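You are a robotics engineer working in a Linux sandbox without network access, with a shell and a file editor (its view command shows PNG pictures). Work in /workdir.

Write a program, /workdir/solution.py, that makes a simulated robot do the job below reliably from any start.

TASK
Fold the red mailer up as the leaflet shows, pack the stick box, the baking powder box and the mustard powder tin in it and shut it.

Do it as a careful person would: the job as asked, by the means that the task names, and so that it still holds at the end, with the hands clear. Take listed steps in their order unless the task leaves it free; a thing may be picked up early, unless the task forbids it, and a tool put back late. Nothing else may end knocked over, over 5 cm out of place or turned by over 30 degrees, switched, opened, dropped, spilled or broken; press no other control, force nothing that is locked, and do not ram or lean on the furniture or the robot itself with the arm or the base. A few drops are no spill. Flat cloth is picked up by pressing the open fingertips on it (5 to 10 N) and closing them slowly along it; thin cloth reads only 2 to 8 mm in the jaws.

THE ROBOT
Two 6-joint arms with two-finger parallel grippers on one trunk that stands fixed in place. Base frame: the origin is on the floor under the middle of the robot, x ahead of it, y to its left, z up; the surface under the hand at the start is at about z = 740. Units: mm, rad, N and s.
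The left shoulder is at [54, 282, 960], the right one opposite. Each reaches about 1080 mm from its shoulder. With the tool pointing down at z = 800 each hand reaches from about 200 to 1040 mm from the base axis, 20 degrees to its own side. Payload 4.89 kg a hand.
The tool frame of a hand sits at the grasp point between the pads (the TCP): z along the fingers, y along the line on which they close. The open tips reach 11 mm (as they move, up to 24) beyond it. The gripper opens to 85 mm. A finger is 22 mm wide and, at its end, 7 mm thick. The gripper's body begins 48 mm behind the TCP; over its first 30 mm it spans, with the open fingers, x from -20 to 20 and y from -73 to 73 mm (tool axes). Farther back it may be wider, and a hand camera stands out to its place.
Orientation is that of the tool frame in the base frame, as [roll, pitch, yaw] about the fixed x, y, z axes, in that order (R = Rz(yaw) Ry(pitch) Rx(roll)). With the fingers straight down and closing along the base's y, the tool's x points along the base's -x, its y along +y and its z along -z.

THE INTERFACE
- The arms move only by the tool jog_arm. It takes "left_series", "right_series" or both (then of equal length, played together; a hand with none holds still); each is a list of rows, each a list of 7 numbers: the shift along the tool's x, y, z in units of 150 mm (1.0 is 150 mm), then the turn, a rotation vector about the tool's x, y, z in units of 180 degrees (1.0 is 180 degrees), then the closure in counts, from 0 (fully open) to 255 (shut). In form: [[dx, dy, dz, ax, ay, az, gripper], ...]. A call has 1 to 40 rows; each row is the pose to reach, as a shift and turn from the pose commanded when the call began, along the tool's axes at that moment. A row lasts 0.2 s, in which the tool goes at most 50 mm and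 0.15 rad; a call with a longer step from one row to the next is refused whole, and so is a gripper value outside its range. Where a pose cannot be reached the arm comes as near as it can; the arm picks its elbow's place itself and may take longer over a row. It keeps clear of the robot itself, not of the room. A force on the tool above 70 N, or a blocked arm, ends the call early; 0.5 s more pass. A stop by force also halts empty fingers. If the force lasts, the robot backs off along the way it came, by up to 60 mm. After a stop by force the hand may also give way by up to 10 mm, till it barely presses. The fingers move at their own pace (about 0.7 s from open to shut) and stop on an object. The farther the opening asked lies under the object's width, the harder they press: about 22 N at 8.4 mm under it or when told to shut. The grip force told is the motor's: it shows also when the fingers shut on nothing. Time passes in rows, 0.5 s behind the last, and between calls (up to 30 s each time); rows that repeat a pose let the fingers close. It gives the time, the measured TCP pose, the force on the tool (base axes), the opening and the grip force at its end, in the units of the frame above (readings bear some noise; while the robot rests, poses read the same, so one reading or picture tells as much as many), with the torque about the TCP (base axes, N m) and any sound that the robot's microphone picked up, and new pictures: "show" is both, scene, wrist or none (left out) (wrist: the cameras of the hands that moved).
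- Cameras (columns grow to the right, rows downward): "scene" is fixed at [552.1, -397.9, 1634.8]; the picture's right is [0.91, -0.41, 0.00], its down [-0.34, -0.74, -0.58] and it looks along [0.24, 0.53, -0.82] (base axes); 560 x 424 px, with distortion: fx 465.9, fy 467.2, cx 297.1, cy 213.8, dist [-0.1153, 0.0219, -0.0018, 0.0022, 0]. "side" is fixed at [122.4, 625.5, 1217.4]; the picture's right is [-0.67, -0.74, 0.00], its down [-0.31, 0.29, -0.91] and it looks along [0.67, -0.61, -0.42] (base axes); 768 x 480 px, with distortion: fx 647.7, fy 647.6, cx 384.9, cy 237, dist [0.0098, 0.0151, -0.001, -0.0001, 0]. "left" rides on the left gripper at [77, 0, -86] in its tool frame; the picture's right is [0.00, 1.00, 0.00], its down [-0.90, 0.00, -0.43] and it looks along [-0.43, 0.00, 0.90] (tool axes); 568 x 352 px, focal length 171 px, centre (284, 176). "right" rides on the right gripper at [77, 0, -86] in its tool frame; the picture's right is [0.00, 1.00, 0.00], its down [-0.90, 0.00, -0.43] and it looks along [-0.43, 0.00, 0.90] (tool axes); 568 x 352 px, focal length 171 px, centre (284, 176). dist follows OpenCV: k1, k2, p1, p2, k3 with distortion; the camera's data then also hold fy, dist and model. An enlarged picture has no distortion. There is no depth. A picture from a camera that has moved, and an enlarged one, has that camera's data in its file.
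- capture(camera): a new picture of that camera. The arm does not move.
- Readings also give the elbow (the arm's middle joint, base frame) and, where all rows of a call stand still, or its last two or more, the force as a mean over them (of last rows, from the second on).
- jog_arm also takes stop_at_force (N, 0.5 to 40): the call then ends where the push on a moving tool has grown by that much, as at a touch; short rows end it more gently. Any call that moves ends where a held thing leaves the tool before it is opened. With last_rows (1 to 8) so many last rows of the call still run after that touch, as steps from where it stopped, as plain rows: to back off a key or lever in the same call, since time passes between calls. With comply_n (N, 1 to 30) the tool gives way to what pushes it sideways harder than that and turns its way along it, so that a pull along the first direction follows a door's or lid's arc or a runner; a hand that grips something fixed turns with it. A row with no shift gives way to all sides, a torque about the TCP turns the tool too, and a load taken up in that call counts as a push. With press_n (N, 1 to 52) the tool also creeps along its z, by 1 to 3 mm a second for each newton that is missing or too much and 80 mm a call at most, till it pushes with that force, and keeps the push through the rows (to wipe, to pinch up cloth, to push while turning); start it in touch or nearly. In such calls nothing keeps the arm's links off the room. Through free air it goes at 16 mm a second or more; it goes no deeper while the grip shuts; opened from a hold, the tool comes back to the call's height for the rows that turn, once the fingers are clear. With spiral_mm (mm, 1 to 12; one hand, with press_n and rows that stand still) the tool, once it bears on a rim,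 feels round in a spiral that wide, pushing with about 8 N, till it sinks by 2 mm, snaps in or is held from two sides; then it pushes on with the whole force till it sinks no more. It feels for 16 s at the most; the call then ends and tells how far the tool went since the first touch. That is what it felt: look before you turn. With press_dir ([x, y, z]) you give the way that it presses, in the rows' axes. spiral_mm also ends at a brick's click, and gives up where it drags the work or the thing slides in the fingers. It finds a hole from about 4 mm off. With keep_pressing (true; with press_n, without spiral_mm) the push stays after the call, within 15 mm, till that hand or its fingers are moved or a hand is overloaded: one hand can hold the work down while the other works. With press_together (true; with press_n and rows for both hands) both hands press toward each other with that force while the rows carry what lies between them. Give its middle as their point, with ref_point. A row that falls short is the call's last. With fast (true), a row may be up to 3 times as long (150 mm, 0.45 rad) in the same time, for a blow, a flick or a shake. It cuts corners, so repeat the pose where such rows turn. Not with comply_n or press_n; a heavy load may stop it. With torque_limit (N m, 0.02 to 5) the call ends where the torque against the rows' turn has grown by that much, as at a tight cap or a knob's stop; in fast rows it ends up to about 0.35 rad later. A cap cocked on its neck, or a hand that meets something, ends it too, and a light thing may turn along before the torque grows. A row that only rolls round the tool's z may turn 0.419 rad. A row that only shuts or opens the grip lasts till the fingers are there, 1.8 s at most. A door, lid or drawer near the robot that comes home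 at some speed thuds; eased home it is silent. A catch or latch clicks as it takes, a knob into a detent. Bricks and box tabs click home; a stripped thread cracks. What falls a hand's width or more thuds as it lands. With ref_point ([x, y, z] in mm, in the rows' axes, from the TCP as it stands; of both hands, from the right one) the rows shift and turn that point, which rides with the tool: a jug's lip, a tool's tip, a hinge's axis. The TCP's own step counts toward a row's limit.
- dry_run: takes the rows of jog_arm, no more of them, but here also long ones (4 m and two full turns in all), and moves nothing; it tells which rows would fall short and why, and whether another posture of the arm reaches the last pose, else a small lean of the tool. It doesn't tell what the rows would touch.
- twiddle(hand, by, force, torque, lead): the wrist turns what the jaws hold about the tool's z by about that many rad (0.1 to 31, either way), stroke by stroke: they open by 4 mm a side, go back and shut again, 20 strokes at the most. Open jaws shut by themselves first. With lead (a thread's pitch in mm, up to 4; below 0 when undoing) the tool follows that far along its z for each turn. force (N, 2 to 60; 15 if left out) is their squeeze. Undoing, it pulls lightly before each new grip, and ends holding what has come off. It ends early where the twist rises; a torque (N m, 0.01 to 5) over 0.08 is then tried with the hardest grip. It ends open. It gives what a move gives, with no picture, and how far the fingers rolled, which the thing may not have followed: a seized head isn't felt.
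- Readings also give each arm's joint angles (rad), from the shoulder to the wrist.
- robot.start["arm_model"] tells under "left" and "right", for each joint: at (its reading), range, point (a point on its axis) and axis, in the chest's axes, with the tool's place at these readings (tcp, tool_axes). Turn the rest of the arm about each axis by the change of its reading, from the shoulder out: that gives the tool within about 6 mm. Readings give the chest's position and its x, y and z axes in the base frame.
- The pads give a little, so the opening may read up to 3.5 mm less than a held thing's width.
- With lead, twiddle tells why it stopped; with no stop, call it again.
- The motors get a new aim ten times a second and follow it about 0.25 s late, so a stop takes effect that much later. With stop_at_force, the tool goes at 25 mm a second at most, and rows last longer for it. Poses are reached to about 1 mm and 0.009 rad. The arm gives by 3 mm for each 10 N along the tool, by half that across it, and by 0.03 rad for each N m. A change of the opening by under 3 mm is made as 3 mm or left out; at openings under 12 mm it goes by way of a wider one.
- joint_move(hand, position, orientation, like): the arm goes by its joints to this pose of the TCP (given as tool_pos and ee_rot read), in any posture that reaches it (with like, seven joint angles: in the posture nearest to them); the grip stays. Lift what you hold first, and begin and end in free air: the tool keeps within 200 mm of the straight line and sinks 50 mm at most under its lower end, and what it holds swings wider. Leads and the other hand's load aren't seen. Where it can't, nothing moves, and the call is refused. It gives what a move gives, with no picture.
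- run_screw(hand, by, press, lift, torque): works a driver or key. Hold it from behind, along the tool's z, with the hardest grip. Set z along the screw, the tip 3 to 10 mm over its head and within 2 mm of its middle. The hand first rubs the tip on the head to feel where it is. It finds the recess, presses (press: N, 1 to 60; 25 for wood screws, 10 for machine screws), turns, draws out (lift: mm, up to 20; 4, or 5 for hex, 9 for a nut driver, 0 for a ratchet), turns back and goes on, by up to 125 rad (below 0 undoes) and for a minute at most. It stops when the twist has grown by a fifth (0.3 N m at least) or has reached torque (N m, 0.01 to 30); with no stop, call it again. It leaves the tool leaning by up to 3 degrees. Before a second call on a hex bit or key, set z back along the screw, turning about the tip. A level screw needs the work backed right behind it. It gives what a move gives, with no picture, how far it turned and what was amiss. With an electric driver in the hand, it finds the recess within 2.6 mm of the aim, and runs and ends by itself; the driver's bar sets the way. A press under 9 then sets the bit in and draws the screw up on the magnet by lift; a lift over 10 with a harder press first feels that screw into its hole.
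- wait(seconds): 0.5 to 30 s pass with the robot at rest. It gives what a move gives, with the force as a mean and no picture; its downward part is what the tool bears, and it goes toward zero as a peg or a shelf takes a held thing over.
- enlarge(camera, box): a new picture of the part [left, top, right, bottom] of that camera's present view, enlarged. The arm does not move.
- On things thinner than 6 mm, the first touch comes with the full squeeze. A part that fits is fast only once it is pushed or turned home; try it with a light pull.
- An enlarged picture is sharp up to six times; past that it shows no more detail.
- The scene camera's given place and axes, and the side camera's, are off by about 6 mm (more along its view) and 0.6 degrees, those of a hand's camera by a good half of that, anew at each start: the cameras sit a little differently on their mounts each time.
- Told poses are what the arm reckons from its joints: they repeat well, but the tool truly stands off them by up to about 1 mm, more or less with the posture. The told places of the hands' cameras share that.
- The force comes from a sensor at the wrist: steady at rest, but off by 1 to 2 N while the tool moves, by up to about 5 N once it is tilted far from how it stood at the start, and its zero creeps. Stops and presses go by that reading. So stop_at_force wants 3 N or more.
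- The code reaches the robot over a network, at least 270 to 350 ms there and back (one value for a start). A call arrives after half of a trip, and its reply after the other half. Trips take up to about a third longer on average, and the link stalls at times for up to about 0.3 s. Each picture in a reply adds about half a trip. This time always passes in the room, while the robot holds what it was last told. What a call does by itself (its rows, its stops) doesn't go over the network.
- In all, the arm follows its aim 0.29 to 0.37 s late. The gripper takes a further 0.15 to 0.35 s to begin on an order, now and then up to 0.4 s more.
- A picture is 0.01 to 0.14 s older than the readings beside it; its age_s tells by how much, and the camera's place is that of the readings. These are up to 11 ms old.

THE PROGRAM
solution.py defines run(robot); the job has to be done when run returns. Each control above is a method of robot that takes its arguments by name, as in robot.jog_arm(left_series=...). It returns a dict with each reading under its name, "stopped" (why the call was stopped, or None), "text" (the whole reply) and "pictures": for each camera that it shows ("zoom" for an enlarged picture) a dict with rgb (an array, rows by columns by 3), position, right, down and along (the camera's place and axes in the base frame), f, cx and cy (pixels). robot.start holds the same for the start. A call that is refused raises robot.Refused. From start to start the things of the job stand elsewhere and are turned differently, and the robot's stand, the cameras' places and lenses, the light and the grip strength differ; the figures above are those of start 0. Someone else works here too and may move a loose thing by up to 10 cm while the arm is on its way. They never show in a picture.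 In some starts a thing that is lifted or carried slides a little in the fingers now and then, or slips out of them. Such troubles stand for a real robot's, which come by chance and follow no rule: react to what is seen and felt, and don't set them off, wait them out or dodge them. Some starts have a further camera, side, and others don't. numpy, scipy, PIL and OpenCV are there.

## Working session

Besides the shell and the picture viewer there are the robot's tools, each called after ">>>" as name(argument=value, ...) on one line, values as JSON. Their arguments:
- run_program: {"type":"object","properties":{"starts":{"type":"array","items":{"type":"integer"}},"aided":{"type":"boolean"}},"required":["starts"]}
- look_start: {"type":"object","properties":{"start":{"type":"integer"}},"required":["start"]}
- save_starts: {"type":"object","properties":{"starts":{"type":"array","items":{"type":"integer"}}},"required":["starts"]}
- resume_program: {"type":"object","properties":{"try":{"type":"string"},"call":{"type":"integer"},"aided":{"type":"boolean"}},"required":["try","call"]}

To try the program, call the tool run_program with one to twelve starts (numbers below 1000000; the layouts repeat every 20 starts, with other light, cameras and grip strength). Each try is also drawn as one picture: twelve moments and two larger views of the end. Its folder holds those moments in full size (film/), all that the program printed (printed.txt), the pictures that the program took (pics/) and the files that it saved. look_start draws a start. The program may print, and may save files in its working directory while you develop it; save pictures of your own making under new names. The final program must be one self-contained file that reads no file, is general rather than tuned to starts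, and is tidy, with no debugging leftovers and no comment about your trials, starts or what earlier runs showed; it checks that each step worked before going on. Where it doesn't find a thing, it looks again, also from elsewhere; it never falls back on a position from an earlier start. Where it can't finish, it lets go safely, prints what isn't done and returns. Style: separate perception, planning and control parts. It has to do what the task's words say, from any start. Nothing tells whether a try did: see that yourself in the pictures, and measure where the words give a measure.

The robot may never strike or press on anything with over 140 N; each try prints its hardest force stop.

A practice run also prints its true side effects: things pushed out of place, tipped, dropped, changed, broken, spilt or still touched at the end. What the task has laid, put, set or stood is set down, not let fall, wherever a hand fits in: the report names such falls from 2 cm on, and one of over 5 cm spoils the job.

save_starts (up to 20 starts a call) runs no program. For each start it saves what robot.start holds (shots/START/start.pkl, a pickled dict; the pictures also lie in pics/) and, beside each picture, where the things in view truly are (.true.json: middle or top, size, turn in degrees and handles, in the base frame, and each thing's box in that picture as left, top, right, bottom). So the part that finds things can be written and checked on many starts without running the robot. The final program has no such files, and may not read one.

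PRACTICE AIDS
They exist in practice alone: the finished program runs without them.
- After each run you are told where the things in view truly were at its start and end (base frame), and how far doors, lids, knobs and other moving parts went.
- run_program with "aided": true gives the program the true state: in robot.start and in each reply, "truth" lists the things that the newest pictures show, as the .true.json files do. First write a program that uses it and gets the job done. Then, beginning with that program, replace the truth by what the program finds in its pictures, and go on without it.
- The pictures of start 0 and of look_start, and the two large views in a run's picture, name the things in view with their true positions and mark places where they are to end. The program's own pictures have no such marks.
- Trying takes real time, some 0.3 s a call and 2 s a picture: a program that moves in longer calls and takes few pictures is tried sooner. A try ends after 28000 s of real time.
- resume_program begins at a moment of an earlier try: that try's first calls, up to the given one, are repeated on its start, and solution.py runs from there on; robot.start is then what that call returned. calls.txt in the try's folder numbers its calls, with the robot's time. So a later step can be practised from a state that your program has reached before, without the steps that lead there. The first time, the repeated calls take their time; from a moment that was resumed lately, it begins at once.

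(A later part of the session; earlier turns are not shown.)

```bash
    hand, grip = bench.pick(thing, lambda hand: plan(hand)[0])
    _, spot, put = plan(hand)
    bench.carry(hand, grip.width, *bench.hands.route(hand, shifted(put, 12 * EZ, 0), grip.p[2] + 24))
    bench.lower(hand, put)
    bench.things[thing] = spot
    bench.hands.set_opening(hand, opened(grip).width)
    del bench.holds[hand]
    bench.hands.move(hand, shifted(bench.hands.aim[hand], 50 * EZ))


def clear_the_way(bench):
    span = working_span(bench.mailer, working_frame(bench.table), bench.table)
    for thing in sorted(THINGS, key=lambda thing: -abs(bench.things[thing].origin[1])):
        if intrusion(thing, bench.things[thing], span) > 8:
            park(bench, thing, span)


def pry(bench, hand, flap, side, camera=1):
    """Raise a flat flap by its cut edge and crease it over, while the other hand holds the card down."""
    hands = bench.hands
    start, rise, over, off = prying(flap, camera)
    start, inward = bench.placed(start, side), bench.mailer.frame.R @ (PANELS[flap.name].outward * (-side, -1, 0))
    bench.travel(hand, shifted(start, 60 * EZ))
    hands.move(hand, shifted(start, 6 * EZ))
    hands.move(hand, shifted(start, -5 * EZ), step=1, stop_at_force=4)
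    for newtons in (*range(6, flap.push - 3, 8), flap.push):
        hands.press(hand, newtons, inward)
        require((hands.aim[hand].p - start.p) @ inward < 35, "the fingers found no hold on the card's edge")
    edge = hands.aim[hand]
    hands.move(hand, *[shifted(edge, height * EZ) for height in range(1, flap.lift + 1)],
               press_n=flap.push, press_dir=list(map(float, inward @ edge.R)))
    hands.move(hand, *[bench.placed(pose, side) for pose in rise], step=6)
    hands.sync(hand)
    hands.move(hand, *[bench.placed(pose, side) for pose in over], step=8)
    hands.move(hand, *[bench.placed(pose, side) for pose in off], step=15)
    bench.expect(flap_angles(flap, flap.rest), side)
    bench.look(hand, [sided(name, side) for name in flap_angles(flap, 0)])
    require(raised(bench, flap, side), "a flap didn't come up")


def raised(bench, flap, side):
    return sum(bench.angle(name, side) for name in flap_angles(flap, 0)) > flap.rest - 17


def raise_a_flap(bench, flaps):
    """See that one of these flaps stands up from the blank, wherever that lies; returns the flap and its side."""
    for flap, side in flaps:
        if raised(bench, flap, side):
            return flap, side
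    flap, side, hand, camera, R = plan_prying(bench.arms, bench.table, bench.mailer.frame, flaps)
    bench.rest(hand)
    planned_at = bench.mailer.frame
    bench.hold_down(other(hand), flap, bench.placed(standing(flap.anchor, R, 5), side), flap.press)
    bench.look(hand)
    require(apart(planned_at, bench.mailer.frame) < 15, "the blank has moved")
    pry(bench, hand, flap, side, camera)
    return flap, side


def place_the_blank(bench):
    """Draw the blank by a raised flap to where both arms can fold it."""
    goal = working_frame(bench.table)
    for _ in range(5):
        if apart(bench.mailer.frame, goal) < 20:
            return
        flap, side = raise_a_flap(bench, list(product((FRONT_FLAP, WING_FLAP), (1, -1))))
        hand, camera, frames = plan_drag(bench.arms, bench.table, bench.mailer, goal, flap, side)
        bench.release(hand)
        bench.rest(other(hand))
        bench.look(hand, [sided(flap.name, side)])
        require(apart(frames[0], bench.mailer.frame) < 30, "the blank has moved")
        way = [mirrored(pose, side) for pose in handle_grip(flap, camera)]
        bench.travel(hand, bench.placed(way[0]))
        bench.hands.move(hand, *map(bench.placed, way[1:]), step=15)
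        bench.pinch(hand, "raised flap", 1, 6)
        bench.hands.move(hand, *[frame.pose(way[-1]._replace(width=0)) for frame in frames[1:]], step=12, turn=0.06)
        bench.mailer = Mailer(frames[-1], bench.mailer.angles)
        bench.hands.move(hand, *map(bench.placed, way[::-1]), step=10)
        bench.look(hand, [sided(flap.name, side)], 25)
    raise Trouble("the blank doesn't come to its place")


def hold_side(bench, side):
    """Hold the blank down by the flat side panel opposite the hand that works."""
    pose = bench.placed(standing((-200, 0), leaning(25, 180, FRONT), 5), side)
    if bench.hold_down(HANDS[-side], "side panel", pose, 30):
        bench.look(HANDS[side])


def crease(bench, side, pushing, angles, entry, back, step=8):
    """Get behind a flap by way of the entry offsets, push it from the first angle to the second, and let it return to the third."""
    first, most, last = angles
    bench.reach(side, shifted(pushing(first), entry[0]))
    bench.work(side, [shifted(pushing(first), entry[1]), pushing(first)], step=20)
    bench.work(side, map(pushing, np.linspace(first, most, 24)), step=step)
    bench.work(side, map(pushing, np.linspace(most, last, 10)), step=2 * step)
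    bench.draw_back(HANDS[side], back)


def lift_the_lid(bench, side):
    """Crease the back wall's fold by lifting the lid by its raised wing."""
    hand = HANDS[side]
    bench.hold_down(other(hand), "base", bench.placed(standing((-30, -10), leaning(35, 180, FRONT), 5), side), 30)
    bench.look(hand, [sided(WING, side)])
    back, wing = bench.angle("back"), bench.angle(WING, side)
    bench.reach(side, wing_grip(back, wing, 85, 40))
    bench.work(side, [wing_grip(back, wing, 27, 40), wing_grip(back, wing)], step=20)
    bench.pinch(hand, "wing", 1, 6)
    bench.work(side, [wing_grip(angle, wing) for angle in np.linspace(back, 70, 16)], step=10)
    bench.work(side, [wing_grip(angle, wing) for angle in np.linspace(70, 35, 6)], step=20)
    bench.draw_back(hand, 60, 40)
    bench.expect({"back": 32})
    bench.look(hand, ["back", sided(WING, side)])
    require(bench.angle("back") > 22, "the lid didn't come up")


def raise_the_walls(bench):
    raise_a_flap(bench, [(FRONT_FLAP, 1), (FRONT_FLAP, -1)])
    side = 1 if bench.angle("back") > 22 else raise_a_flap(bench, [(WING_FLAP, 1), (WING_FLAP, -1)])[1]
    if bench.angle("back") <= 22:
        lift_the_lid(bench, side)
    if bench.angle("back") < 66:
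        hold_side(bench, side)
        crease(bench, side, pushing_back_wall, (20, 158, 65), (vec(110, 0, 20), vec(90, 0, 0)), 130, 15)
        bench.expect({"back": 77})
        bench.look(HANDS[side], ["back"])
        require(bench.angle("back") >= 66, "the back wall doesn't stay up")
    if bench.angle("front") < 68:
        hold_side(bench, side)
        crease(bench, side, pushing_front_wall, (bench.angle("front") - 20, 150, 65), (vec(0, -40, 30), vec(0, -25, 5)), 70)
        bench.expect({"front": 78})
        bench.look(HANDS[side], ["front", "back"])
        require(bench.angle("front") >= 68, "the front wall doesn't stay up")


def turn_in_the_ears(bench):
    for side in (1, -1):
        ears = [ear for ear in (FRONT_EAR, BACK_EAR) if bench.angle(ear, side) < 72]
        if ears:
            hold_side(bench, side)
            for ear in ears:
                crease(bench, side, lambda angle: pushing_ear(ear, angle), (-25, 168, 70), (vec(90, 0, 50), vec(45, 0, 5)), 130)
                bench.expect({ear: 85}, side)
            bench.look(HANDS[side], ["front", "back"] + [sided(ear, side) for ear in ears])
            require(all(bench.angle(ear, side) >= 72 for ear in ears), "an ear doesn't stay in")


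def hold_ears(bench, side):
    """Press on the ears of a side, which sets the front and back wall upright for the other side's inner wall."""
    hand = HANDS[side]
    bench.release(hand)
    bench.reach(side, over_ears(110))
    bench.holds[hand] = "ears", 60, None, 60
    bench.work(side, [over_ears(80)])
    require(bench.work(side, [over_ears(45)], step=3, stop_at_force=4), "the fingers missed the ears")
    for width in (50, 40, 30, 24):
        bench.hands.press(hand, 8, rows=2, width=width)
    bench.hands.press(hand, 20, rows=6, keep_pressing=True)


def locked(bench, side):
    return abs(bench.angle(OUTER, side) - 90) < 12 and abs(sum(bench.angle(name, side) for name in (OUTER, TOP, INNER)) - 270) < 25


def fold_side(bench, side):
    """Raise the outer wall, roll the inner wall over the ears and press its tabs into the slots."""
    if locked(bench, side):
        return
    hand, hands, creases = HANDS[side], bench.hands, [sided(name, side) for name in (OUTER, TOP, INNER)]
    if locked(bench, -side):
        bench.hold_wall(-side, standing((EAR_X, -5), leaning(30, -90, FRONT), 35, 10))
    else:
        inside = standing(INNER_FLAP.anchor, leaning(15, 205, heading(220)), 5)
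        bench.hold_down(other(hand), "inside", bench.placed(inside, side), INNER_FLAP.press, 120)
    bench.look(hand, ["front", "back"])
    if bench.angle(OUTER, side) < 28:
        if not raised(bench, INNER_FLAP, side):
            pry(bench, hand, INNER_FLAP, side)
        bench.reach(side, inner_wall_grip(0, 75, 110, 40))
        bench.work(side, [inner_wall_grip(0, 75, width=40)], step=20)
        bench.pinch(hand, "inner wall", 1, 6)
        bench.work(side, [inner_wall_grip(outer, 75 + outer / 4) for outer in (*range(11, 89, 11), 75, 60, 50)], step=20)
        bench.draw_back(hand, 45, 50)
        bench.expect(side_angles(45, 118, 10), side)
        bench.look(hand, creases)
        require(bench.angle(OUTER, side) >= 28, "the outer wall doesn't stay up")
    start = rolling(45, 138)
    bench.reach(side, shifted(start, vec(70, 0, 15)))
    bench.work(side, [shifted(start, 45 * EX), start], step=12)
    bench.work(side, [rolling(*row) for row in stages([(45, 138), (70, 158), (90, 180), (90, 200), (90, 215)], 4)], step=12)
    if not locked(bench, -side):
        bench.expect(side_angles(90, 215, 11), side)
        hold_ears(bench, -side)
    bench.work(side, [rolling(*row) for row in stages([(90, 215), (90, 235), (90, 250), (90, 260)], 4)], step=12)
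    bench.work(side, [locking(28, hands.aim[hand].width)])
    hands.set_opening(hand, 0)
    hands.set_opening(hand, 15)
    bench.work(side, [locking(13, 15)], step=5)
    clicks = hands.clicks
    hands.press(hand, 20)
    for newtons in (35, 45):
        hands.press(hand, newtons)
        for width in (0, 16):
            hands.set_opening_pressing(hand, width, newtons)
        if hands.clicks >= clicks + 2:
            break
    bench.work(side, [locking(25, 16)])
    hands.sync(hand)
    hands.set_opening(hand, 50)
    hands.move(hand, shifted(hands.aim[hand], 70 * EZ))
    if not locked(bench, -side):
        bench.release(other(hand))
    bench.expect({name: 90 for name in WALLS_UP}, side)
    bench.look(hand, ["front", "back", *creases])
    require(locked(bench, side), "the side wall's tabs didn't go home")


def fold_the_sides(bench):
    for side in (1, -1):
        fold_side(bench, side)


def fold_wings_and_tuck(bench):
    for side in (-1, 1):
        if bench.angle(WING, side) < 80:
            bench.release(HANDS[side])
            bench.hold_wall(-side, wall_grip(30))
            bench.look(HANDS[side], [sided(WING, side), "lid"])
            start = pushing_wing(-15)
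            crease(bench, side, pushing_wing, (-15, 182, 80), (-50 * start.R[:, 2], -25 * start.R[:, 2]), 60, 12)
            bench.expect({WING: 91}, side)
            bench.look(HANDS[side], [sided(WING, side), "lid"])
            require(bench.angle(WING, side) >= 80, "a wing doesn't stay in")
    if bench.angle("tuck") < 30 or bench.angle("lid") > -26:
        bench.release("right")
        if bench.hold_wall(-1, wall_grip(30)):
            bench.look("right", ["lid", "tuck"])
        now = bench.angle("lid"), bench.angle("tuck")
        bench.reach(1, tuck_grip(*now, 115, 50))
        bench.work(1, [tuck_grip(*now, width=50)], step=20)
        bench.pinch("right", "tuck flap", 1, 6)
        bench.work(1, [tuck_grip(*row) for row in stages([now, (-72, 88), (-36, 44)], 10)], step=12)
        bench.draw_back("right", 60, 50)
        bench.expect({"lid": -35, "tuck": 44})
        bench.look("right", ["lid", "tuck"])
        require(bench.angle("tuck") >= 30 and bench.angle("lid") <= -26, "the lid doesn't stay back")


def look_inside(bench, hand):
    """Measure the box from above; returns the places in its frame of the things that lie in it."""
    bench.release(other(hand))
    bench.travel(hand, bench.placed(OVERHEAD))
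    view = bench.view(hand, around(bench.mailer.frame.point([(0, 0, 0), (0, 0, 70)]), 125))
    if not bench.locate(view):
        bench.look(hand, wander=25)
    frame, inside = bench.mailer.frame, {}
    for thing in THINGS:
        for overlap, at in find_thing(view, thing, TABLE_LEVEL + CARD)[:1]:
            if overlap > 0.6 and np.all(np.abs(frame.local(at.origin)[:2]) < (90, 55)):
                bench.things[thing], inside[thing] = at, Frame(frame.local(at.origin), at.yaw - frame.yaw)
    return inside


def put_in(bench, packing):
    thing, hands = packing.thing, bench.hands

    def plan(hand):
        grip = plan_packing_grip(bench.arms[hand], bench.table, bench.mailer, bench.others(thing), packing, bench.things[thing])
        require(grip, f"the {thing.name} can't be gripped where it lies")
        return grip

    hand, grip = bench.pick(thing, plan)
    put = standing(packing.spot, packing.R, CARD + 8, grip.width)
    beside = shifted(put, vec(200 * bench.arms[hand].inward, -70, 22), 0)
    bench.carry(hand, grip.width, *hands.route(hand, bench.placed(beside), grip.p[2] + 24))
    bench.carry(hand, grip.width, *[bench.placed(pose) for pose in (shifted(beside, 63 * EZ), shifted(put, vec(0, -70, 85)), shifted(put, 85 * EZ))])
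    short = bench.lower(hand, bench.placed(put))
    require(short < 12, f"the {thing.name} doesn't go into the box")
    hands.set_opening(hand, grip.width + 5)
    del bench.holds[hand]
    bench.work(bench.arms[hand].inward, [], ) if False else None
    hands.move(hand, bench.placed(shifted(put, 95 * EZ, grip.width + 5)), step=15)
    return hand


def pack(bench, packing):
    """Put a thing in and push it to its place, clear of the next one's spot."""
    thing, push = packing.thing, packing.push
    hand = bench.hand_for(thing) if thing in bench.things else "right"
    bench.rest(other(hand))
    inside = look_inside(bench, hand)
    if thing not in inside:
        hand = put_in(bench, packing)
        inside = look_inside(bench, hand)
        require(thing in inside, f"the {thing.name} isn't to be seen in the box")
    for _ in range(3):
        place = inside[thing].origin
        if not push or place @ push.way > push.goal - 5:
            break
        start = min(push.start, place @ push.way - push.gap - 2) if False else max(push.start, place @ push.way - push.gap - 6)
        bench.travel(hand, bench.placed(pushing_thing(push, place, start, 105)))
        poses = [pushing_thing(push, place, along) for along in (start, push.goal - push.gap, push.goal - push.gap - 4)]
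        bench.hands.move(hand, bench.placed(shifted(poses[0], 16 * EZ)), step=15)
        require(not bench.hands.move(hand, bench.placed(poses[0]), step=6, stop_at_force=5), "the fingers don't fit in")
        bench.hands.move(hand, *map(bench.placed, poses[1:]), step=8)
        bench.hands.move(hand, bench.placed(shifted(poses[-1], 100 * EZ)), step=20)
        inside = look_inside(bench, hand)
        require(thing in inside, f"the {thing.name} isn't to be seen in the box")
    require(fits_in(thing, inside[thing]), f"the {thing.name} lies in the lid's way")


def pack_the_things(bench):
    for packing in PACKINGS:
        pack(bench, packing)


def shut_the_lid(bench):
    if bench.angle("lid") > 84:
        return
    hands = bench.hands
    bench.hold_wall(-1, wall_grip(30))
    bench.look("right", ["lid", "tuck"])
    lid, tuck = bench.angle("lid"), bench.angle("tuck")
    keys = [(lid, tuck, 50)] + [key for key in ((-16, 44, 50), (0, 52, 52), (12, 68, 50)) if key[0] > lid and key[1] >= tuck - 5]
    start = lowering_lid(*keys[0])
    bench.reach(1, shifted(start, vec(0, 15, 30)))
    bench.work(1, [shifted(start, 15 * EY), start], step=15)
    bench.work(1, [lowering_lid(*row) for row in stages(keys + [(14, 85, 48), (14, 100, 46), (14, 114, 44)], 5)], step=10)
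    bench.rest("left")
    bench.work(1, [lowering_lid(*row) for row in stages([(14, 114, 44), (30, 114, 40), (45, 114, 38), (55, 114, 36), (66, 114, 34)], 5)], step=10)
    bench.work(1, [tucking(*row) for row in stages([(66, 114, 34, 34), (73, 106, 27, 36), (79, 98, 17, 40)], 5)], step=10)
    bench.work(1, [pressing_lid(*row) for row in stages([(79, 46), (82, 85)], 9) + [(85, 85), (88, 85), (90, 85)]], step=6)
    hands.press("right", 10, rows=5)
    hands.move("right", shifted(hands.aim["right"], 40 * EZ), step=8)
    hands.sync("right")
    hands.move("right", shifted(hands.aim["right"], bench.mailer.frame.R @ vec(0, -100, 120)))
    bench.expect({"lid": 90, "tuck": 88})
    bench.look("right", ["lid", "tuck"], 15)
    require(bench.angle("lid") > 84, "the lid doesn't stay shut")


def recover(bench):
    """Let go of everything and measure the mailer afresh."""
    for hand in bench.arms:
        bench.let_go(hand)
    if bench.mailer is not None:
        bench.rest("left")
        bench.look("right", HINGES, 25)


STEPS = (("find the mailer and the things", find_everything), ("clear the way", clear_the_way),
         ("draw the blank to the middle", place_the_blank), ("raise the front and back wall", raise_the_walls),
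         ("turn in the ears", turn_in_the_ears), ("fold the side walls", fold_the_sides),
         ("fold the wings and the tuck flap", fold_wings_and_tuck), ("pack the things", pack_the_things),
         ("shut the lid", shut_the_lid))


def run(robot):
    bench = Bench(robot)
    for index, (name, step) in enumerate(STEPS):
        for tries_left in (3, 2, 1, 0):
            try:
                step(bench)
                break
            except (Trouble, robot.Refused) as trouble:
                print(f"{name}: {trouble}")
                try:
                    recover(bench)
                except (Trouble, robot.Refused) as trouble:
                    print(f"{name}: {trouble}")
                if not tries_left:
                    print("Not done:", "; ".join(name for name, _ in STEPS[index:]))
                    return
    for hand in bench.arms:
        bench.rest(hand)
    print("The mailer is folded, packed and shut.")
E
python3 - <<'E'
def sub(f,a,b):
    s=open(f).read(); assert s.count(a)==1,(f,a,s.count(a)); open(f,'w').write(s.replace(a,b))
sub('src/g_job.py','''    bench.work(bench.arms[hand].inward, [], ) if False else None
''','')
sub('src/g_job.py','min(push.start, place @ push.way - push.gap - 2) if False else ','')
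sub('src/g_job.py','''        for width in (0, 16):
            hands.set_opening_pressing(hand, width, newtons)
''','''        hands.press(hand, newtons, width=0)
        hands.press(hand, newtons, rows=6, width=16)
''')
sub('src/f_control.py','''    def sync(self, hand):
        """Go on from where the hand really is."""
        self.aim[hand] = self.measured(hand)._replace(width=self.aim[hand].width)

    def _rows(''','''    def sync(self, hand, share=1.0):
        """Go on from where the hand really is, or from so far towards it."""
        aim, real = self.aim[hand], self.measured(hand)
        self.aim[hand] = Pose(aim.p + share * (real.p - aim.p), aim.R @ rot(share * rotvec(aim.R.T @ real.R)), aim.width)

    def rows(''')
s=open('src/f_control.py').read().replace('self._rows(','self.rows(')
s=s.replace('''    def fly(self, hand, goal, height=0, **options):
        self.move(hand, *self.route(hand, goal, height), **{"step": 45, **options})

''','')
s=s.replace('''    # ---- handling things
''','''    def let_go(self, hand):
        """From wherever a step has ended: set down or let go what the hand holds, and take it up and away."""
        self.hands.sync(hand)
        if hand in self.holds and self.holds[hand][0] in THINGS:
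            self.lower(hand, shifted(self.hands.aim[hand], -120 * EZ))
        elif hand not in self.holds and self.hands.aim[hand].width < 1 < self.hands.opening(hand):
            self.hands.set_opening(hand, min(self.hands.opening(hand) + 25, MAX_OPENING))
        self.release(hand)
        if self.hands.aim[hand].p[2] < TABLE_LEVEL + 240:
            self.draw_back(hand, 70)

    # ---- handling things
''')
open('src/f_control.py','w').write(s)
sub('src/e_planning.py','''LOOKOUTS = [gaze(vec(40, 50, 30), leaning(32, -25, FRONT), 350), gaze(vec(40, 30, 40), leaning(42, -60, -EX), 350),
            gaze(vec(40, 50, 30), leaning(25, -10, FRONT), 420)]
''','''def lookouts(frame, side):
    """Poses from which the arm on a side of the robot (+1: left) sees the whole mailer."""
    return [gaze(frame.point((0, 50, 30)) + 40 * side * EY, leaning(lean, 180 - side * towards, heading(180 - side * camera)), distance)
            for lean, towards, camera, distance in ((32, 65, 0, 350), (42, 30, -90, 350), (25, 80, 0, 420), (30, 0, 0, 380),
                                                    (45, 60, 0, 330), (15, 45, -45, 400))]


def thing_lookouts(arm, place):
    home = np.degrees(np.arctan2(*(arm.foot - place)[1::-1]))
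    return [gaze(place, leaning(lean, home + towards, heading(home + camera)), 240)
            for lean, towards, camera in ((0, 0, 0), (30, 0, 0), (30, 60, 60), (30, -60, -60), (20, 0, 90), (20, 0, -90), (45, 0, 0))]


def calibration_poses(arm, table, frame):
    """Looks at the blank with the hand leaning and turned in many ways, and from near and far."""
    side, middle = -arm.inward, frame.point((0, 60, 0))
    poses = [gaze(middle + vec(*offset, 0), leaning(lean, 180 - side * towards, heading(180 - side * camera)), distance)
             for offset, lean, towards, camera, distance in (
                 ((0, 0), 5, 0, 90, 380), ((-40, 60 * side), 35, 0, 90, 260), ((0, 0), 30, 90, 0, 360), ((-60, 0), 0, 0, 0, 220),
                 ((0, 0), 30, 0, 0, 400), ((0, 0), 35, 0, -90, 340), ((-40, 60 * side), 10, 0, -90, 240))]
    return [pose for pose in poses if min(arm.margin(pose), room(arm.balls(pose), table)) > 10]


def around(points, by):
    return np.vstack([points + by * vec(x, y, 0) for x, y in product((1, -1), repeat=2)])


def apart(a, b):
    """How far two frames lie apart, at the size of the blank."""
    return np.linalg.norm(a.origin - b.origin) + 150 * abs(wrap(a.yaw - b.yaw))

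''')
E
cat > dev.py <<'E'


# ---------------- development harness ----------------
import pickle as _pk, time as _tm
np.set_printoptions(precision=1, suppress=True, linewidth=220)
_N = {'front wall': 'front', 'back wall': 'back', 'lid': 'lid', 'tuck flap': 'tuck'}
for _a, _s in (('right', 1), ('left', -1)):
    _N.update({f'{_a} {k}': (v, _s) for k, v in (('front ear', 'front ear'), ('back ear', 'back ear'), ('outer wall', 'outer'), ('wall top', 'top'), ('inner wall', 'inner'), ('lid wing', 'wing'))})
def _ab(n): return n[:2] if isinstance(n, str) else ''.join(w[0] for w in n[0].split()) + 'RL'[n[1] < 0]
class _Spy:
    def __init__(s, r): s.r, s.start, s.Refused, s.n, s.truth = r, r.start, r.Refused, _N0, {}
    def __getattr__(s, k):
        def call(**kw):
            s.n += 1
            rep = getattr(s.r, k)(**kw)
            if rep.get('truth'): s.truth = {t['name'].replace('red mailer ', ''): t for t in rep['truth']}
            if rep.get('stopped') and 'as was asked' not in rep['stopped']: _log('STOP', rep['stopped'][:150])
            for l in rep['text'].splitlines():
                if l.startswith('heard') or 'short by' in l: _log(l[:150])
            return rep
        return call
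def _log(*a):
    with open('log.txt', 'a') as f: print(f'[{_spy.n}]', *a, file=f)
def _cmp(m):
    T = _spy.truth; t = T.get('red mailer'); o = ''
    if t: o = f"at {m.values()[[0,1,3]]} err {np.r_[m.frame.origin[:2]-t['centre'][:2], np.degrees(wrap(m.frame.yaw-np.radians(t['yaw'])))]} tilt {t['tilt']} "
    else: o = f"at {m.values()[[0,1,3]]} "
    for n, k in _N.items():
        tr = T.get(n, {}).get('now')
        if abs(m.angles[k]) > 4 or (tr is not None and abs(tr) > 4): o += f"{_ab(k)}={m.angles[k]:.0f}" + (f"/{tr:.0f} " if tr is not None else ' ')
    return o
_locate_mailer = locate_mailer
def locate_mailer(view, prior, loose, errors, wander):
    t = _tm.process_time(); fit = _locate_mailer(view, prior, loose, errors, wander)
    _log('LOOK', view.hand[0], f'sup {support(fit):.2f} mis {mismatch(view, fit.mailer):.3f} {_tm.process_time()-t:.1f}s', _cmp(fit.mailer))
    _pk.dump(dict(hand=view.hand, picture=view.picture, tool=tuple(view.tool), white=_bench.white[view.hand], errors=errors, prior=prior.values(), loose=list(loose), wander=wander,
                  truth=_spy.truth, other=tuple(_bench.hands.aim[other(view.hand)]), fit=fit.mailer.values()), open(f'look{_spy.n:04d}.pkl', 'wb'))
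    return fit
_find_thing = find_thing
def find_thing(view, thing, level, **kw):
    r = _find_thing(view, thing, level, **kw); t = _spy.truth.get(thing.name)
    if r and view.f > 175: _log('THING', thing.name[:5], *[f"{o:.2f} {f.origin[:2]} {np.degrees(f.yaw):.0f}" for o, f in r[:2]], '' if not t else f"true {t['centre']} {t['yaw']} tilt {t['tilt']}")
    return r
def _traced(f, name):
    def g(*a, **k):
        _log('>', name, *[getattr(x, 'name', x) for x in a[1:] if isinstance(x, (str, int, Thing, Flap))])
        try: return f(*a, **k)
        except Trouble as e: _log('TROUBLE', name, e); raise
    return g
for _n in 'park pry hold_side crease lift_the_lid hold_ears fold_side put_in recover'.split(): globals()[_n] = _traced(globals()[_n], _n)
for _n in 'hold_down hold_wall pick search'.split(): setattr(Bench, _n, _traced(getattr(Bench, _n), _n))
_calibrate = Bench.calibrate
def _cal(self):
    _calibrate(self); t = self.table; _log('CAL', self.errors, _cmp(self.mailer), 'table', t.front, t.back, t.right, t.left)
Bench.calibrate = _cal
_pinch = Bench.pinch
def _pin(self, hand, name, *a):
    try: _pinch(self, hand, name, *a)
    finally: _log('pinch', name, self.hands.opening(hand), self.hands.force(hand))
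Bench.pinch = _pin
def _state(b):
    return dict(errors=b.errors, white=b.white, table=b.table and dict(front=b.table.front, back=b.table.back, left=b.table.left, right=b.table.right), mailer=b.mailer and b.mailer.values(),
                things={k.name: (*v.origin, v.yaw) for k, v in b.things.items()}, holds={h: (v[0] if isinstance(v[0], str) else 'x', *v[1:]) for h, v in b.holds.items()},
                aim={h: (a.p, a.R, a.width) for h, a in b.hands.aim.items()}, model=b.hands.robot.start['arm_model'], size=b.hands.readings['size'], f=b.hands.readings['f'],
                readings={k: v for k, v in b.hands.readings.items() if k.startswith(('left_', 'right_', 'chest'))})
def _stepped(name, f):
    def g(b):
        _log('=====', name); _pk.dump((name, _state(b)), open(f'state{_spy.n:04d}.pkl', 'wb'))
        if _STOP and name.startswith(_STOP): raise SystemExit
        return f(b)
    return name, g
STEPS = tuple(_stepped(*s) for s in STEPS)
_init = Bench.__init__
def _binit(self, robot):
    global _bench
    _bench = self
    if _RESUME:
        S = _RESUME[1]; z = np.zeros((*S['size'], 3), np.uint8)
        robot.start = {**S['readings'], 'arm_model': S['model'], 'pictures': {h: dict(rgb=z, f=S['f']) for h in ('left', 'right')}}
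        globals()['table_white'] = lambda *a: None
    _init(self, robot)
    if _RESUME:
        self.errors, self.white, self.holds = S['errors'], S['white'], S['holds']
        self.table = Table.__new__(Table); self.table.__dict__.update(S['table'], level=TABLE_LEVEL)
        self.mailer = Mailer.from_values(S['mailer']); self.hands.aim = {h: Pose(*a) for h, a in S['aim'].items()}
        self.things = {t: Frame(S['things'][t.name][:3], S['things'][t.name][3]) for t in THINGS if t.name in S['things']}
_run = run
def run(robot):
    global _spy, STEPS
    _spy = _Spy(robot)
    if _RESUME: STEPS = STEPS[[n for n, _ in STEPS].index(_RESUME[0]):]
    try: _run(_spy)
    except SystemExit: pass
E
cat > build.py <<'E'
"""build.py [final] | [stop=prefix] [resume=RUN:call] [extra=file]"""
import sys,glob,pickle,base64,zlib
s=''.join(open(f).read() for f in sorted(glob.glob('/workdir/src/[a-g]_*.py')))
o=dict(a.split('=') if '=' in a else (a,1) for a in sys.argv[1:])
if 'final' not in o:
    res='None'; n0=0
    if 'resume' in o:
        r,c=o['resume'].split(':'); n0=int(c); f=glob.glob(f'/workdir/runs/{r}*/state{n0:04d}.pkl')[0]
        res=f"__import__('pickle').loads(__import__('base64').b64decode({base64.b64encode(open(f,'rb').read())!r}))"
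    s+=f"\n_STOP={o.get('stop')!r}\n_N0={n0}\n_RESUME={res}\n"
    if 'extra' in o: s+=open(o['extra']).read()
    s+=open('/workdir/dev.py').read()
open('/workdir/solution.py','w').write(s); compile(s,'s','exec')
E
python3 build.py && python3 -m pyflakes solution.py 2>/dev/null | head; python3 -c "exec(open('solution.py').read())"; python3 - <<'E'
exec(open('/workdir/solution.py').read())
F=Frame((600,0,740),-np.pi/2)
print(lookouts(F,-1)[0].p, F.pose(gaze(vec(40, 50, 30), leaning(32, -25, FRONT), 350)).p)
print(lookouts(F,-1)[1].p, F.pose(gaze(vec(40, 30, 40), leaning(42, -60, -EX), 350)).p)
E
```

```text
[ 606.7 -165.8  992.1] [ 606.7 -165.8  992.1]
[ 503.3 -140.6  958.1] [ 483.3 -140.6  968.1]
```

>>> run_program(starts=[3], aided=true)

```text
start 3: the program crashed; ended at 169 s after 75 calls; force stops 0; side effects: gift box is still touched; picture: runs/047_start3/film.png
truly, at the start (base frame, mm): red mailer middle [589.0, -41.0, 741.0], turned -79.0 degrees; stick box middle [727.0, 240.0, 749.0], turned 179.0 degrees; red mailer inside top [593.0, -40.0, 743.0], turned -79.0 degrees; baking powder box middle [676.0, -363.0, 749.0], turned -67.0 degrees; mustard powder tin middle [510.0, -275.0, 749.0], turned 58.0 degrees; red mailer right inner wall middle [627.0, -243.0, 741.0], turned to 0.0 degrees (shut 90.0, open 0.0); red mailer left inner wall middle [550.0, 160.0, 741.0], turned to 0.0 degrees (shut 90.0, open 0.0); red mailer right front ear middle [524.0, -176.0, 741.0], turned to -0.0 degrees (shut 90.0, open 0.0); red mailer left back ear middle [653.0, 94.0, 741.0], turned to 0.0 degrees (shut 90.0, open 0.0); red mailer right wall top middle [621.0, -207.0, 741.0], turned to 0.0 degrees (shut 90.0, open 0.0); red mailer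 left wall top middle [557.0, 125.0, 741.0], turned to 0.0 degrees (shut 90.0, open 0.0); red mailer left lid wing middle [743.0, 102.0, 741.0], turned to 0.0 degrees (shut 90.0, open 0.0); red mailer left outer wall middle [564.0, 89.0, 741.0], turned to -0.0 degrees (shut 90.0, open 0.0); red mailer right outer wall middle [614.0, -171.0, 741.0], turned to -0.0 degrees (shut 90.0, open 0.0); red mailer left front ear middle [479.0, 60.0, 741.0], turned to -0.0 degrees (shut 90.0, open 0.0); red mailer right back ear middle [698.0, -142.0, 741.0], turned to 0.0 degrees (shut 90.0, open 0.0)
truly, at the end (base frame, mm): red mailer middle [589.0, -41.0, 741.0], turned -79.0 degrees; stick box middle [756.0, 326.0, 749.0], turned 180.0 degrees; red mailer inside top [593.0, -40.0, 743.0], turned -79.0 degrees; baking powder box middle [676.0, -363.0, 749.0], turned -67.0 degrees; mustard powder tin middle [516.0, -343.0, 749.0], turned 51.0 degrees; red mailer back wall middle [677.0, -24.0, 741.0], turned to 0.0 degrees (shut 90.0, open 0.0); red mailer left back ear middle [653.0, 93.0, 741.0], turned to 0.0 degrees (shut 90.0, open 0.0); red mailer left outer wall middle [564.0, 88.0, 741.0], turned to 0.0 degrees (shut 90.0, open 0.0); red mailer front wall middle [501.0, -58.0, 741.0], turned to 0.0 degrees (shut 90.0, open 0.0); red mailer lid middle [764.0, -7.0, 742.0], turned to -0.0 degrees (shut 90.0, open 0.0); red mailer right back ear middle [698.0, -142.0, 742.0], turned to 0.0 degrees (shut 90.0, open 0.0); red mailer right outer wall middle [614.0, -171.0, 741.0], turned to 0.0 degrees (shut 90.0, open 0.0); red mailer left wall top middle [557.0, 125.0, 742.0], turned to -0.0 degrees (shut 90.0, open 0.0); red mailer left front ear middle [479.0, 60.0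, 742.0], turned to 0.0 degrees (shut 90.0, open 0.0); red mailer left lid wing middle [743.0, 102.0, 742.0], turned to 0.0 degrees (shut 90.0, open 0.0); red mailer right front ear middle [524.0, -176.0, 742.0], turned to 0.0 degrees (shut 90.0, open 0.0)
truly, parts that move: red mailer right inner wall turns from 90 (shut) to 0 (open) degrees: 0 at the start, 0 to 0 on the way, 0 at the end; red mailer left inner wall turns from 90 (shut) to 0 (open) degrees: 0 at the start, 0 to 0 on the way, 0 at the end; red mailer right front ear turns from 90 (shut) to 0 (open) degrees: -0 at the start, -0 to -0 on the way, 0 at the end; red mailer left back ear turns from 90 (shut) to 0 (open) degrees: 0 at the start, 0 to 0 on the way, 0 at the end; red mailer right wall top turns from 90 (shut) to 0 (open) degrees: 0 at the start, 0 to 0 on the way, 0 at the end; red mailer left wall top turns from 90 (shut) to 0 (open) degrees: 0 at the start, 0 to 0 on the way, -0 at the end; red mailer left lid wing turns from 90 (shut) to 0 (open) degrees: 0 at the start, 0 to 0 on the way, 0 at the end; red mailer left outer wall turns from 90 (shut) to 0 (open) degrees: -0 at the start, -0 to -0 on the way, 0 at the end
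Traceback (most recent call last):
  File "solution.py", line 1892, in run
    try: _run(_spy)
         ~~~~^^^^^^
  File "solution.py", line 1783, in run
    step(bench)
    ~~~~^^^^^^^
  File "solution.py", line 1870, in g
    return f(b)
  File "solution.py", line 1487, in place_the_blank
    flap, side = raise_a_flap(bench, list(product((FRONT_FLAP, WING_FLAP), (1, -1))))
                 ~~~~~~~~~~~~^^^^^^^^^^^^^^^^^^^^^^^^^^^^^^^^^^^^^^^^^^^^^^^^^^^^^^^^
  File "solution.py", line 1475, in raise_a_flap
    bench.look(hand)
    ~~~~~~~~~~^^^^^^
  File "solution.py", line 1250, in look
    if self.locate(view, loose, wander):
       ~~~~~~~~~~~^^^^^^^^^^^^^^^^^^^^^
  File "solution.py", line 1256, in locate
    fit = locate_mailer(view, self.mailer, loose, self.errors, wander)
  File "solution.py", line 1836, in locate_mailer
    _pk.dump(dict(hand=view.hand, picture=view.picture, tool=tuple(view.tool), white=_bench.white[view.hand], errors=errors, prior=prior.values(), loose=list(loose), wander=wander,
                                                                                     ^^^^^^
NameError: name '_bench' is not defined. Did you mean: 'Bench'?
```

```bash
cd /workdir; sed -i 's/^_run = run$/Bench.__init__ = _binit\n_run = run/' dev.py; python3 build.py; wc -l src/* | tail -8; ls runs/047_start3; cat runs/047_start3/log.txt | cut -c1-260
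```

```text
  102 src/a_geometry.py
  172 src/b_mailer.py
   91 src/c_arm.py
  296 src/d_perception.py
  356 src/e_planning.py
  370 src/f_control.py
  409 src/g_job.py
 1796 total
calls.txt
film
film.png
log.txt
pics
printed.txt
solution.py
state0000.pkl
state0042.pkl
state0068.pkl
[0] ===== find the mailer and the things
[36] CAL {'left': array([ 0.5,  0.1, -6.9,  0.1, -0.4, -0.2]), 'right': array([ 0.1, -1.1, -4.1,  0.3, -0.3,  0.2])} at [588.6 -40.9 -79.2] err [-0.4  0.1 -0.2] tilt 0  table 446.0 902.0 -618.0 606.0
[36] > search stick box
[38] THING stick 0.98 [726.7 240.3] 179 true [727.0, 240.0, 749.0] 179.0 tilt 0
[38] > search baking powder box
[40] THING bakin 0.98 [ 676.7 -362.7] 112 true [676.0, -363.0, 749.0] -67.0 tilt 0
[40] > search mustard powder tin
[42] THING musta 0.98 [ 510.6 -273.9] 154 true [510.0, -275.0, 749.0] 58.0 tilt 0
[42] ===== clear the way
[42] > park mustard powder tin
[42] > pick mustard powder tin
[44] THING musta 0.98 [ 510.9 -274. ] 65 true [510.0, -275.0, 749.0] 58.0 tilt 0
[46] THING musta 0.93 [ 510.8 -274. ] 8 true [510.0, -275.0, 749.0] 58.0 tilt 0
[53] > park stick box
[53] > pick stick box
[55] THING stick 0.99 [726.7 240.3] 179 true [727.0, 240.0, 749.0] 179.0 tilt 0
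[68] ===== draw the blank to the middle
[69] > hold_down left front 45
[75] LOOK r sup 0.87 mis 0.000 0.6s at [589.  -40.8 -79.2] err [ 0.   0.2 -0.2] tilt 0 
```

>>> run_program(starts=[3], aided=true)

```text
start 3: the program ran to its end; ended at 873 s after 346 calls; force stops 2, the hardest at 77 N; side effects: none; picture: runs/048_start3/film.png
truly, at the start (base frame, mm): red mailer middle [589.0, -41.0, 741.0], turned -79.0 degrees; stick box middle [727.0, 240.0, 749.0], turned 179.0 degrees; red mailer inside top [593.0, -40.0, 743.0], turned -79.0 degrees; baking powder box middle [676.0, -363.0, 749.0], turned -67.0 degrees; mustard powder tin middle [510.0, -275.0, 749.0], turned 58.0 degrees; red mailer right inner wall middle [627.0, -243.0, 741.0], turned to 0.0 degrees (shut 90.0, open 0.0); red mailer left inner wall middle [550.0, 160.0, 741.0], turned to 0.0 degrees (shut 90.0, open 0.0); red mailer right front ear middle [524.0, -176.0, 741.0], turned to -0.0 degrees (shut 90.0, open 0.0); red mailer left back ear middle [653.0, 94.0, 741.0], turned to 0.0 degrees (shut 90.0, open 0.0); red mailer right wall top middle [621.0, -207.0, 741.0], turned to 0.0 degrees (shut 90.0, open 0.0); red mailer left wall top middle [557.0, 125.0, 741.0], turned to 0.0 degrees (shut 90.0, open 0.0); red mailer left lid wing middle [743.0, 102.0, 741.0], turned to 0.0 degrees (shut 90.0, open 0.0); red mailer left outer wall middle [564.0, 89.0, 741.0], turned to -0.0 degrees (shut 90.0, open 0.0); red mailer right outer wall middle [614.0, -171.0, 741.0], turned to -0.0 degrees (shut 90.0, open 0.0); red mailer left front ear middle [479.0, 60.0, 741.0], turned to -0.0 degrees (shut 90.0, open 0.0); red mailer right back ear middle [698.0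, -142.0, 741.0], turned to 0.0 degrees (shut 90.0, open 0.0)
truly, at the end (base frame, mm): red mailer middle [519.0, -26.0, 792.0], turned -74.0 degrees; stick box middle [735.0, 326.0, 749.0], turned 180.0 degrees; red mailer inside top [522.0, -25.0, 789.0], turned -74.0 degrees; baking powder box middle [676.0, -363.0, 749.0], turned -67.0 degrees; mustard powder tin middle [515.0, -342.0, 749.0], turned 43.0 degrees; red mailer right front ear middle [559.0, -116.0, 851.0], turned to 84.8 degrees (shut 90.0, open 0.0); red mailer front wall middle [513.0, -28.0, 867.0], turned to 67.2 degrees (shut 90.0, open 0.0); red mailer right inner wall middle [620.0, -122.0, 829.0], turned to 66.0 degrees (shut 90.0, open 0.0); red mailer right wall top middle [605.0, -150.0, 817.0], turned to 21.4 degrees (shut 90.0, open 0.0); red mailer right outer wall middle [575.0, -135.0, 804.0], turned to 49.0 degrees (shut 90.0, open 0.0); red mailer left front ear middle [504.0, 71.0, 851.0], turned to 84.3 degrees (shut 90.0, open 0.0); red mailer right back ear middle [603.0, -104.0, 767.0], turned to 82.7 degrees (shut 90.0, open 0.0); red mailer right lid wing middle [690.0, -86.0, 762.0], turned to 41.2 degrees (shut 90.0, open 0.0); red mailer back wall middle [577.0, -9.0, 742.0], turned to 61.4 degrees (shut 90.0, open 0.0); red mailer lid middle [662.0, 16.0, 745.0], turned to 4.2 degrees (shut 90.0, open 0.0); red mailer left back ear middle [548.0, 86.0, 766.0], turned to 78.7 degrees (shut 90.0, open 0.0)
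truly, parts that move: red mailer right inner wall turns from 90 (shut) to 0 (open) degrees: 0 at the start, 0 to 135.3 on the way, 66 at the end; red mailer left inner wall turns from 90 (shut) to 0 (open) degrees: 0 at the start, 0 to 0.8 on the way, 0.7 at the end; red mailer right front ear turns from 90 (shut) to 0 (open) degrees: -0 at the start, -6.9 to 161.1 on the way, 84.8 at the end; red mailer left back ear turns from 90 (shut) to 0 (open) degrees: 0 at the start, -10.8 to 161.3 on the way, 78.7 at the end; red mailer right wall top turns from 90 (shut) to 0 (open) degrees: 0 at the start, -1.6 to 41.6 on the way, 21.4 at the end; red mailer left wall top turns from 90 (shut) to 0 (open) degrees: 0 at the start, -0.7 to 0.7 on the way, 0.6 at the end; red mailer left lid wing turns from 90 (shut) to 0 (open) degrees: 0 at the start, 0 to 0.9 on the way, 0.9 at the end; red mailer left outer wall turns from 90 (shut) to 0 (open) degrees: -0 at the start, -0 to 3.3 on the way, 0.4 at the end
draw the blank to the middle: the fingers missed the raised flap
fold the side walls: stopped in row 1 (right hand): the force on the tool passed its limit at 73 N (the readings are from after the stop); the commanded pose is now the measured one
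fold the side walls: the mailer isn't to be made out
fold the side walls: stopped in row 3 (left hand): the force on the tool passed its limit at 77 N (the readings are from after the stop); the commanded pose is now the measured one
fold the side walls: the mailer isn't to be made out
fold the side walls: the mailer isn't to be made out
fold the side walls: the mailer isn't to be made out
fold the side walls: the mailer isn't to be made out
fold the side walls: the mailer isn't to be made out
Not done: fold the side walls; fold the wings and the tuck flap; pack the things; shut the lid
```

```bash
cd /workdir; cat runs/048_start3/log.txt | sed -n '17,95p' | cut -c1-230
```

```text
[64] ===== draw the blank to the middle
[65] > hold_down left front 45
[71] LOOK r sup 0.86 mis 0.000 0.4s at [588.7 -41.  -79.2] err [-0.3 -0.  -0.2] tilt 0 
[71] > pry right front -1 1
[83] LOOK r sup 0.85 mis 0.000 0.6s at [591.6 -40.8 -79.4] err [ 0.6  0.2 -0.4] tilt 0 fr=47/47 
[88] LOOK l sup 0.88 mis 0.000 0.5s at [589.5 -40.  -79.3] err [ 0.5 -0.  -0.3] tilt 0 fr=46/47 
[91] pinch raised flap 11.6 [-0.1  0.6  9.7]
[91] > recover
[96] LOOK r sup 0.88 mis 0.000 1.1s at [604.8 -39.7 -79.9] err [-0.2  0.3  0.1] tilt 0 fr=61/61 
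[96] ===== draw the blank to the middle
[99] LOOK l sup 0.86 mis 0.000 0.6s at [604.8 -39.5 -79.9] err [-0.2  0.5  0.1] tilt 0 fr=61/61 
[102] pinch raised flap 2.8 [1.5 1.  9.9]
[106] LOOK l sup 0.85 mis 0.000 0.6s at [608.7  -1.2 -89.6] err [ 0.7 -0.2 -0.6] tilt 0 fr=61/61 
[106] ===== raise the front and back wall
[107] > hold_down left ('wing', 1) 40
[113] LOOK r sup 0.87 mis 0.000 0.5s at [608.9  -1.4 -89.6] err [-0.1  0.6 -0.6] tilt 0 fr=61 
[113] > pry right ('wing', 1) 1 1
[124] LOOK r sup 0.83 mis 0.000 0.6s at [608.8  -1.3 -89.5] err [-0.2 -0.3 -0.5] tilt 0 fr=61 wR=52/52 
[124] > lift_the_lid 1
[124] > hold_down left base 30
[132] LOOK r sup 0.87 mis 0.000 0.5s at [607.3  -1.4 -89.5] err [ 0.3 -0.4 -0.5] tilt 0 fr=61/61 wR=52 
[135] pinch wing 3.2 [-0.1  3.8  3.4]
[141] LOOK r sup 0.88 mis 0.002 0.6s at [607.3  -1.7 -89.6] err [0.3 0.3 0.4] tilt 0 fr=61/61 ba=27/28 wR=52 
[141] > hold_side 1
[141] > hold_down left side panel 30
[149] LOOK r sup 0.83 mis 0.002 0.5s at [606.6  -1.3 -89.6] err [ 0.6 -0.3 -0.6] tilt 0 fr=61/61 ba=27/28 wR=52/52 
[149] > crease 1 130 15
[156] LOOK r sup 0.76 mis 0.015 0.6s at [604.7  -1.  -90.1] err [-0.3 -0.  -0.1] tilt 0 fr=48/48 ba=72/73 li=7/7 wR=48/41 beL=-1/-5 
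[156] > hold_side 1
[156] > hold_down left side panel 30
[156] > crease 1 70
[163] LOOK r sup 0.83 mis 0.019 0.6s at [609.7  -1.4 -89. ] err [ 0.7 -0.4 -0. ] tilt 0 fr=74/74 ba=70/71 li=9/7 wR=42/41 beL=-4/-5 
[163] ===== turn in the ears
[163] > hold_side 1
[163] > hold_down left side panel 30
[163] > crease 1 130
[168] > crease 1 130
[175] LOOK r sup 0.81 mis 0.014 0.7s at [609.6  -0.9 -89. ] err [ 0.6  0.1 -0. ] tilt 0 fr=66/66 ba=62/63 li=8 feR=85 beR=83/83 wR=41/41 beL=-5/-5 
[175] > hold_side -1
[175] > hold_down right side panel 30
[181] LOOK l sup 0.85 mis 0.021 0.4s at [609.5  -0.9 -89. ] err [-0.5  0.1 -0. ] tilt 0 fr=66/66 ba=62/63 li=8 feR=84/85 beR=82/83 wR=41/41 beL=-6/-5 
[181] > crease -1 130
[186] > crease -1 130
[193] LOOK l sup 0.83 mis 0.022 0.6s at [609.9  -1.1 -89. ] err [-0.1 -0.1 -0. ] tilt 0 fr=67/67 ba=62/63 li=7 feR=84/85 beR=83/83 wR=41/41 feL=86 beL=85/84 
[193] ===== fold the side walls
[193] > fold_side 1
[193] > hold_down left inside 40 120
[201] LOOK r sup 0.82 mis 0.017 0.5s at [609.9  -0.7 -89.1] err [-0.1  0.3 -0.1] tilt 0 fr=67/67 ba=61/63 li=8/7 feR=85/85 beR=83/83 wR=41/41 feL=86/86 beL=85/84 
[201] > pry right ('inner', 1) 1
[212] LOOK r sup 0.82 mis 0.015 0.5s at [610.6  -0.4 -89.2] err [ 0.6  0.6 -0.2] tilt 0 fr=67/67 ba=61/63 li=8/7 feR=85/85 beR=82/83 tR=9 iR=63 wR=41 feL=86/86 beL=85/84 
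[215] pinch inner wall 2.8 [ 1.7 -1.1  0.7]
[220] LOOK r sup 0.80 mis 0.017 0.5s at [610.6  -0.4 -89. ] err [-0.4  0.6 -0. ] tilt 0 fr=67/67 ba=61/63 li=9/7 feR=84/85 beR=83/83 oR=34/38 tR=114 iR=64 wR=41 feL=86/86 beL=85/84 
[223] > hold_ears -1
[246] STOP stopped in row 1 (right hand): the force on the tool passed its limit at 73 N (the readings are from after the stop); the commanded pose is now the me
[246] TROUBLE fold_side stopped in row 1 (right hand): the force on the tool passed its limit at 73 N (the readings are from after the stop); the commanded pose is now the measured one
[246] > recover
[255] LOOK r sup 0.37 mis 0.130 1.0s at [594.   22.  -79.6] err [40.  26.  -0.6] tilt 63 fr=82/75 ba=-25/62 li=15/5 tu=12 feR=56/85 beR=36/83 oR=90/50 tR=11/22 iR=114/66 wR=42/41 feL=86/84 beL=86/79 tL=9 iL=-4 wL=-9 
[257] LOOK r sup 0.27 mis 0.082 1.1s at [631.3   5.8 -78.8] err [77.3  9.8  0.2] tilt 63 fr=62/75 ba=-26/62 li=11 tu=14 feR=84/85 beR=84/83 oR=66/50 tR=11/22 iR=114/66 wR=41/41 feL=86/84 beL=34/79 oL=26/0 wL=-12 
[259] LOOK r sup 0.29 mis 0.159 0.9s at [596.8  11.2 -75.5] err [42.8 15.2  3.5] tilt 63 fr=75/75 ba=-27/62 li=12/5 tu=7/0 feR=84/85 beR=83/83 oR=90/50 tR=11/22 iR=114/66 wR=42/41 feL=86/84 beL=86 wL=-9 
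[261] LOOK r sup 0.15 mis 0.210 1.0s at [647.6  30.  161.6] err [  93.6   34.  -119.4] tilt 63 fr=64/75 ba=53/62 li=6 tu=43 feR=56/85 beR=83/83 oR=90/50 tR=11/22 iR=114/66 wR=54 feL=88/84 beL=85/79 oL=-12/0 wL=-10 
[263] LOOK r sup 0.09 mis 0.521 0.9s at [ 675.7  -15.8 -159.2] err [121.7 -11.8 -80.2] tilt 63 fr=67/75 ba=64/62 li=17/5 tu=11 feR=84/85 beR=83/83 oR=88/50 tR=12/22 iR=1/66 wR=-10/41 feL=84/84 beL=86/79 oL=-11 
[265] LOOK r sup 0.31 mis 0.130 0.9s at [599.7  -1.4 -79.3] err [45.7  2.6 -0.3] tilt 63 fr=75/75 ba=-20/62 li=-1/5 tu=8 feR=82/85 beR=83/83 oR=67/50 tR=12/22 iR=114/66 wR=41/41 feL=34/84 beL=45/79 oL=-42 tL=-24 wL=-6 
[265] TROUBLE recover the mailer isn't to be made out
[265] ===== fold the side walls
[265] > fold_side 1
[265] > hold_down left inside 40 120
[267] STOP stopped in row 3 (left hand): the force on the tool passed its limit at 77 N (the readings are from after the stop); the commanded pose is now the mea
[267] TROUBLE hold_down stopped in row 3 (left hand): the force on the tool passed its limit at 77 N (the readings are from after the stop); the commanded pose is now the measured one
[267] TROUBLE fold_side stopped in row 3 (left hand): the force on the tool passed its limit at 77 N (the readings are from after the stop); the commanded pose is now the measured one
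[267] > recover
[272] LOOK r sup 0.39 mis 0.097 1.0s at [583.2  -1.8 -77.1] err [37.2 23.2 -0.1] tilt 61 fr=82/76 ba=-21/61 li=8/5 tu=14 feR=77/85 beR=38/83 oR=90/50 tR=11/22 iR=114/66 wR=-1/41 feL=86/84 beL=86/79 iL=5 wL=-10 
[274] LOOK r sup 0.29 mis 0.060 1.4s at [610.8 -16.2 -77. ] err [64.8  8.8 -0. ] tilt 61 fr=69/76 ba=-14/61 tu=9 feR=76/85 beR=65/83 oR=54/50 tR=8/22 iR=114/66 wR=41/41 feL=86/84 beL=28/79 oL=22/1 wL=-22 
[276] LOOK r sup 0.24 mis 0.249 0.9s at [ 607.7    5.7 -166.7] err [ 61.7  30.7 -89.7] tilt 61 fr=67/76 ba=58/61 li=8/5 feR=89/85 beR=88/83 oR=95/50 tR=11/22 iR=114/66 wR=41/41 feL=88/84 beL=85 oL=-15 
[278] LOOK r sup 0.26 mis 0.239 1.0s at [630.6 -61.3 -76.9] err [ 84.6 -36.3   0.1] tilt 61 fr=64/76 ba=-19/61 li=8 tu=-6 feR=85/85 beR=76/83 oR=93/50 tR=11/22 iR=114/66 wR=41 feL=86/84 beL=85/79 
[280] LOOK r sup 0.13 mis 0.165 1.4s at [ 623.6  101.8 -156.4] err [ 77.6 126.8 -79.4] tilt 61 fr=61/76 ba=-19/61 li=31/5 tu=-96 feR=84/85 beR=83/83 oR=90/50 tR=11/22 iR=114/66 wR=40/41 feL=126/84 beL=83/79 oL=-30 wL=11 
[282] LOOK r sup 0.19 mis 0.162 1.0s at [ 605.3   -3.3 -167.7] err [ 59.3  21.7 -90.7] tilt 61 fr=29/76 ba=-41/61 li=-11/5 feR=91/85 beR=91/83 oR=96/50 tR=11/22 iR=114/66 wR=44/41 feL=85/84 beL=67/79 oL=-16 
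[282] TROUBLE recover the mailer isn't to be made out
[282] ===== fold the side walls
[282] > fold_side 1
```

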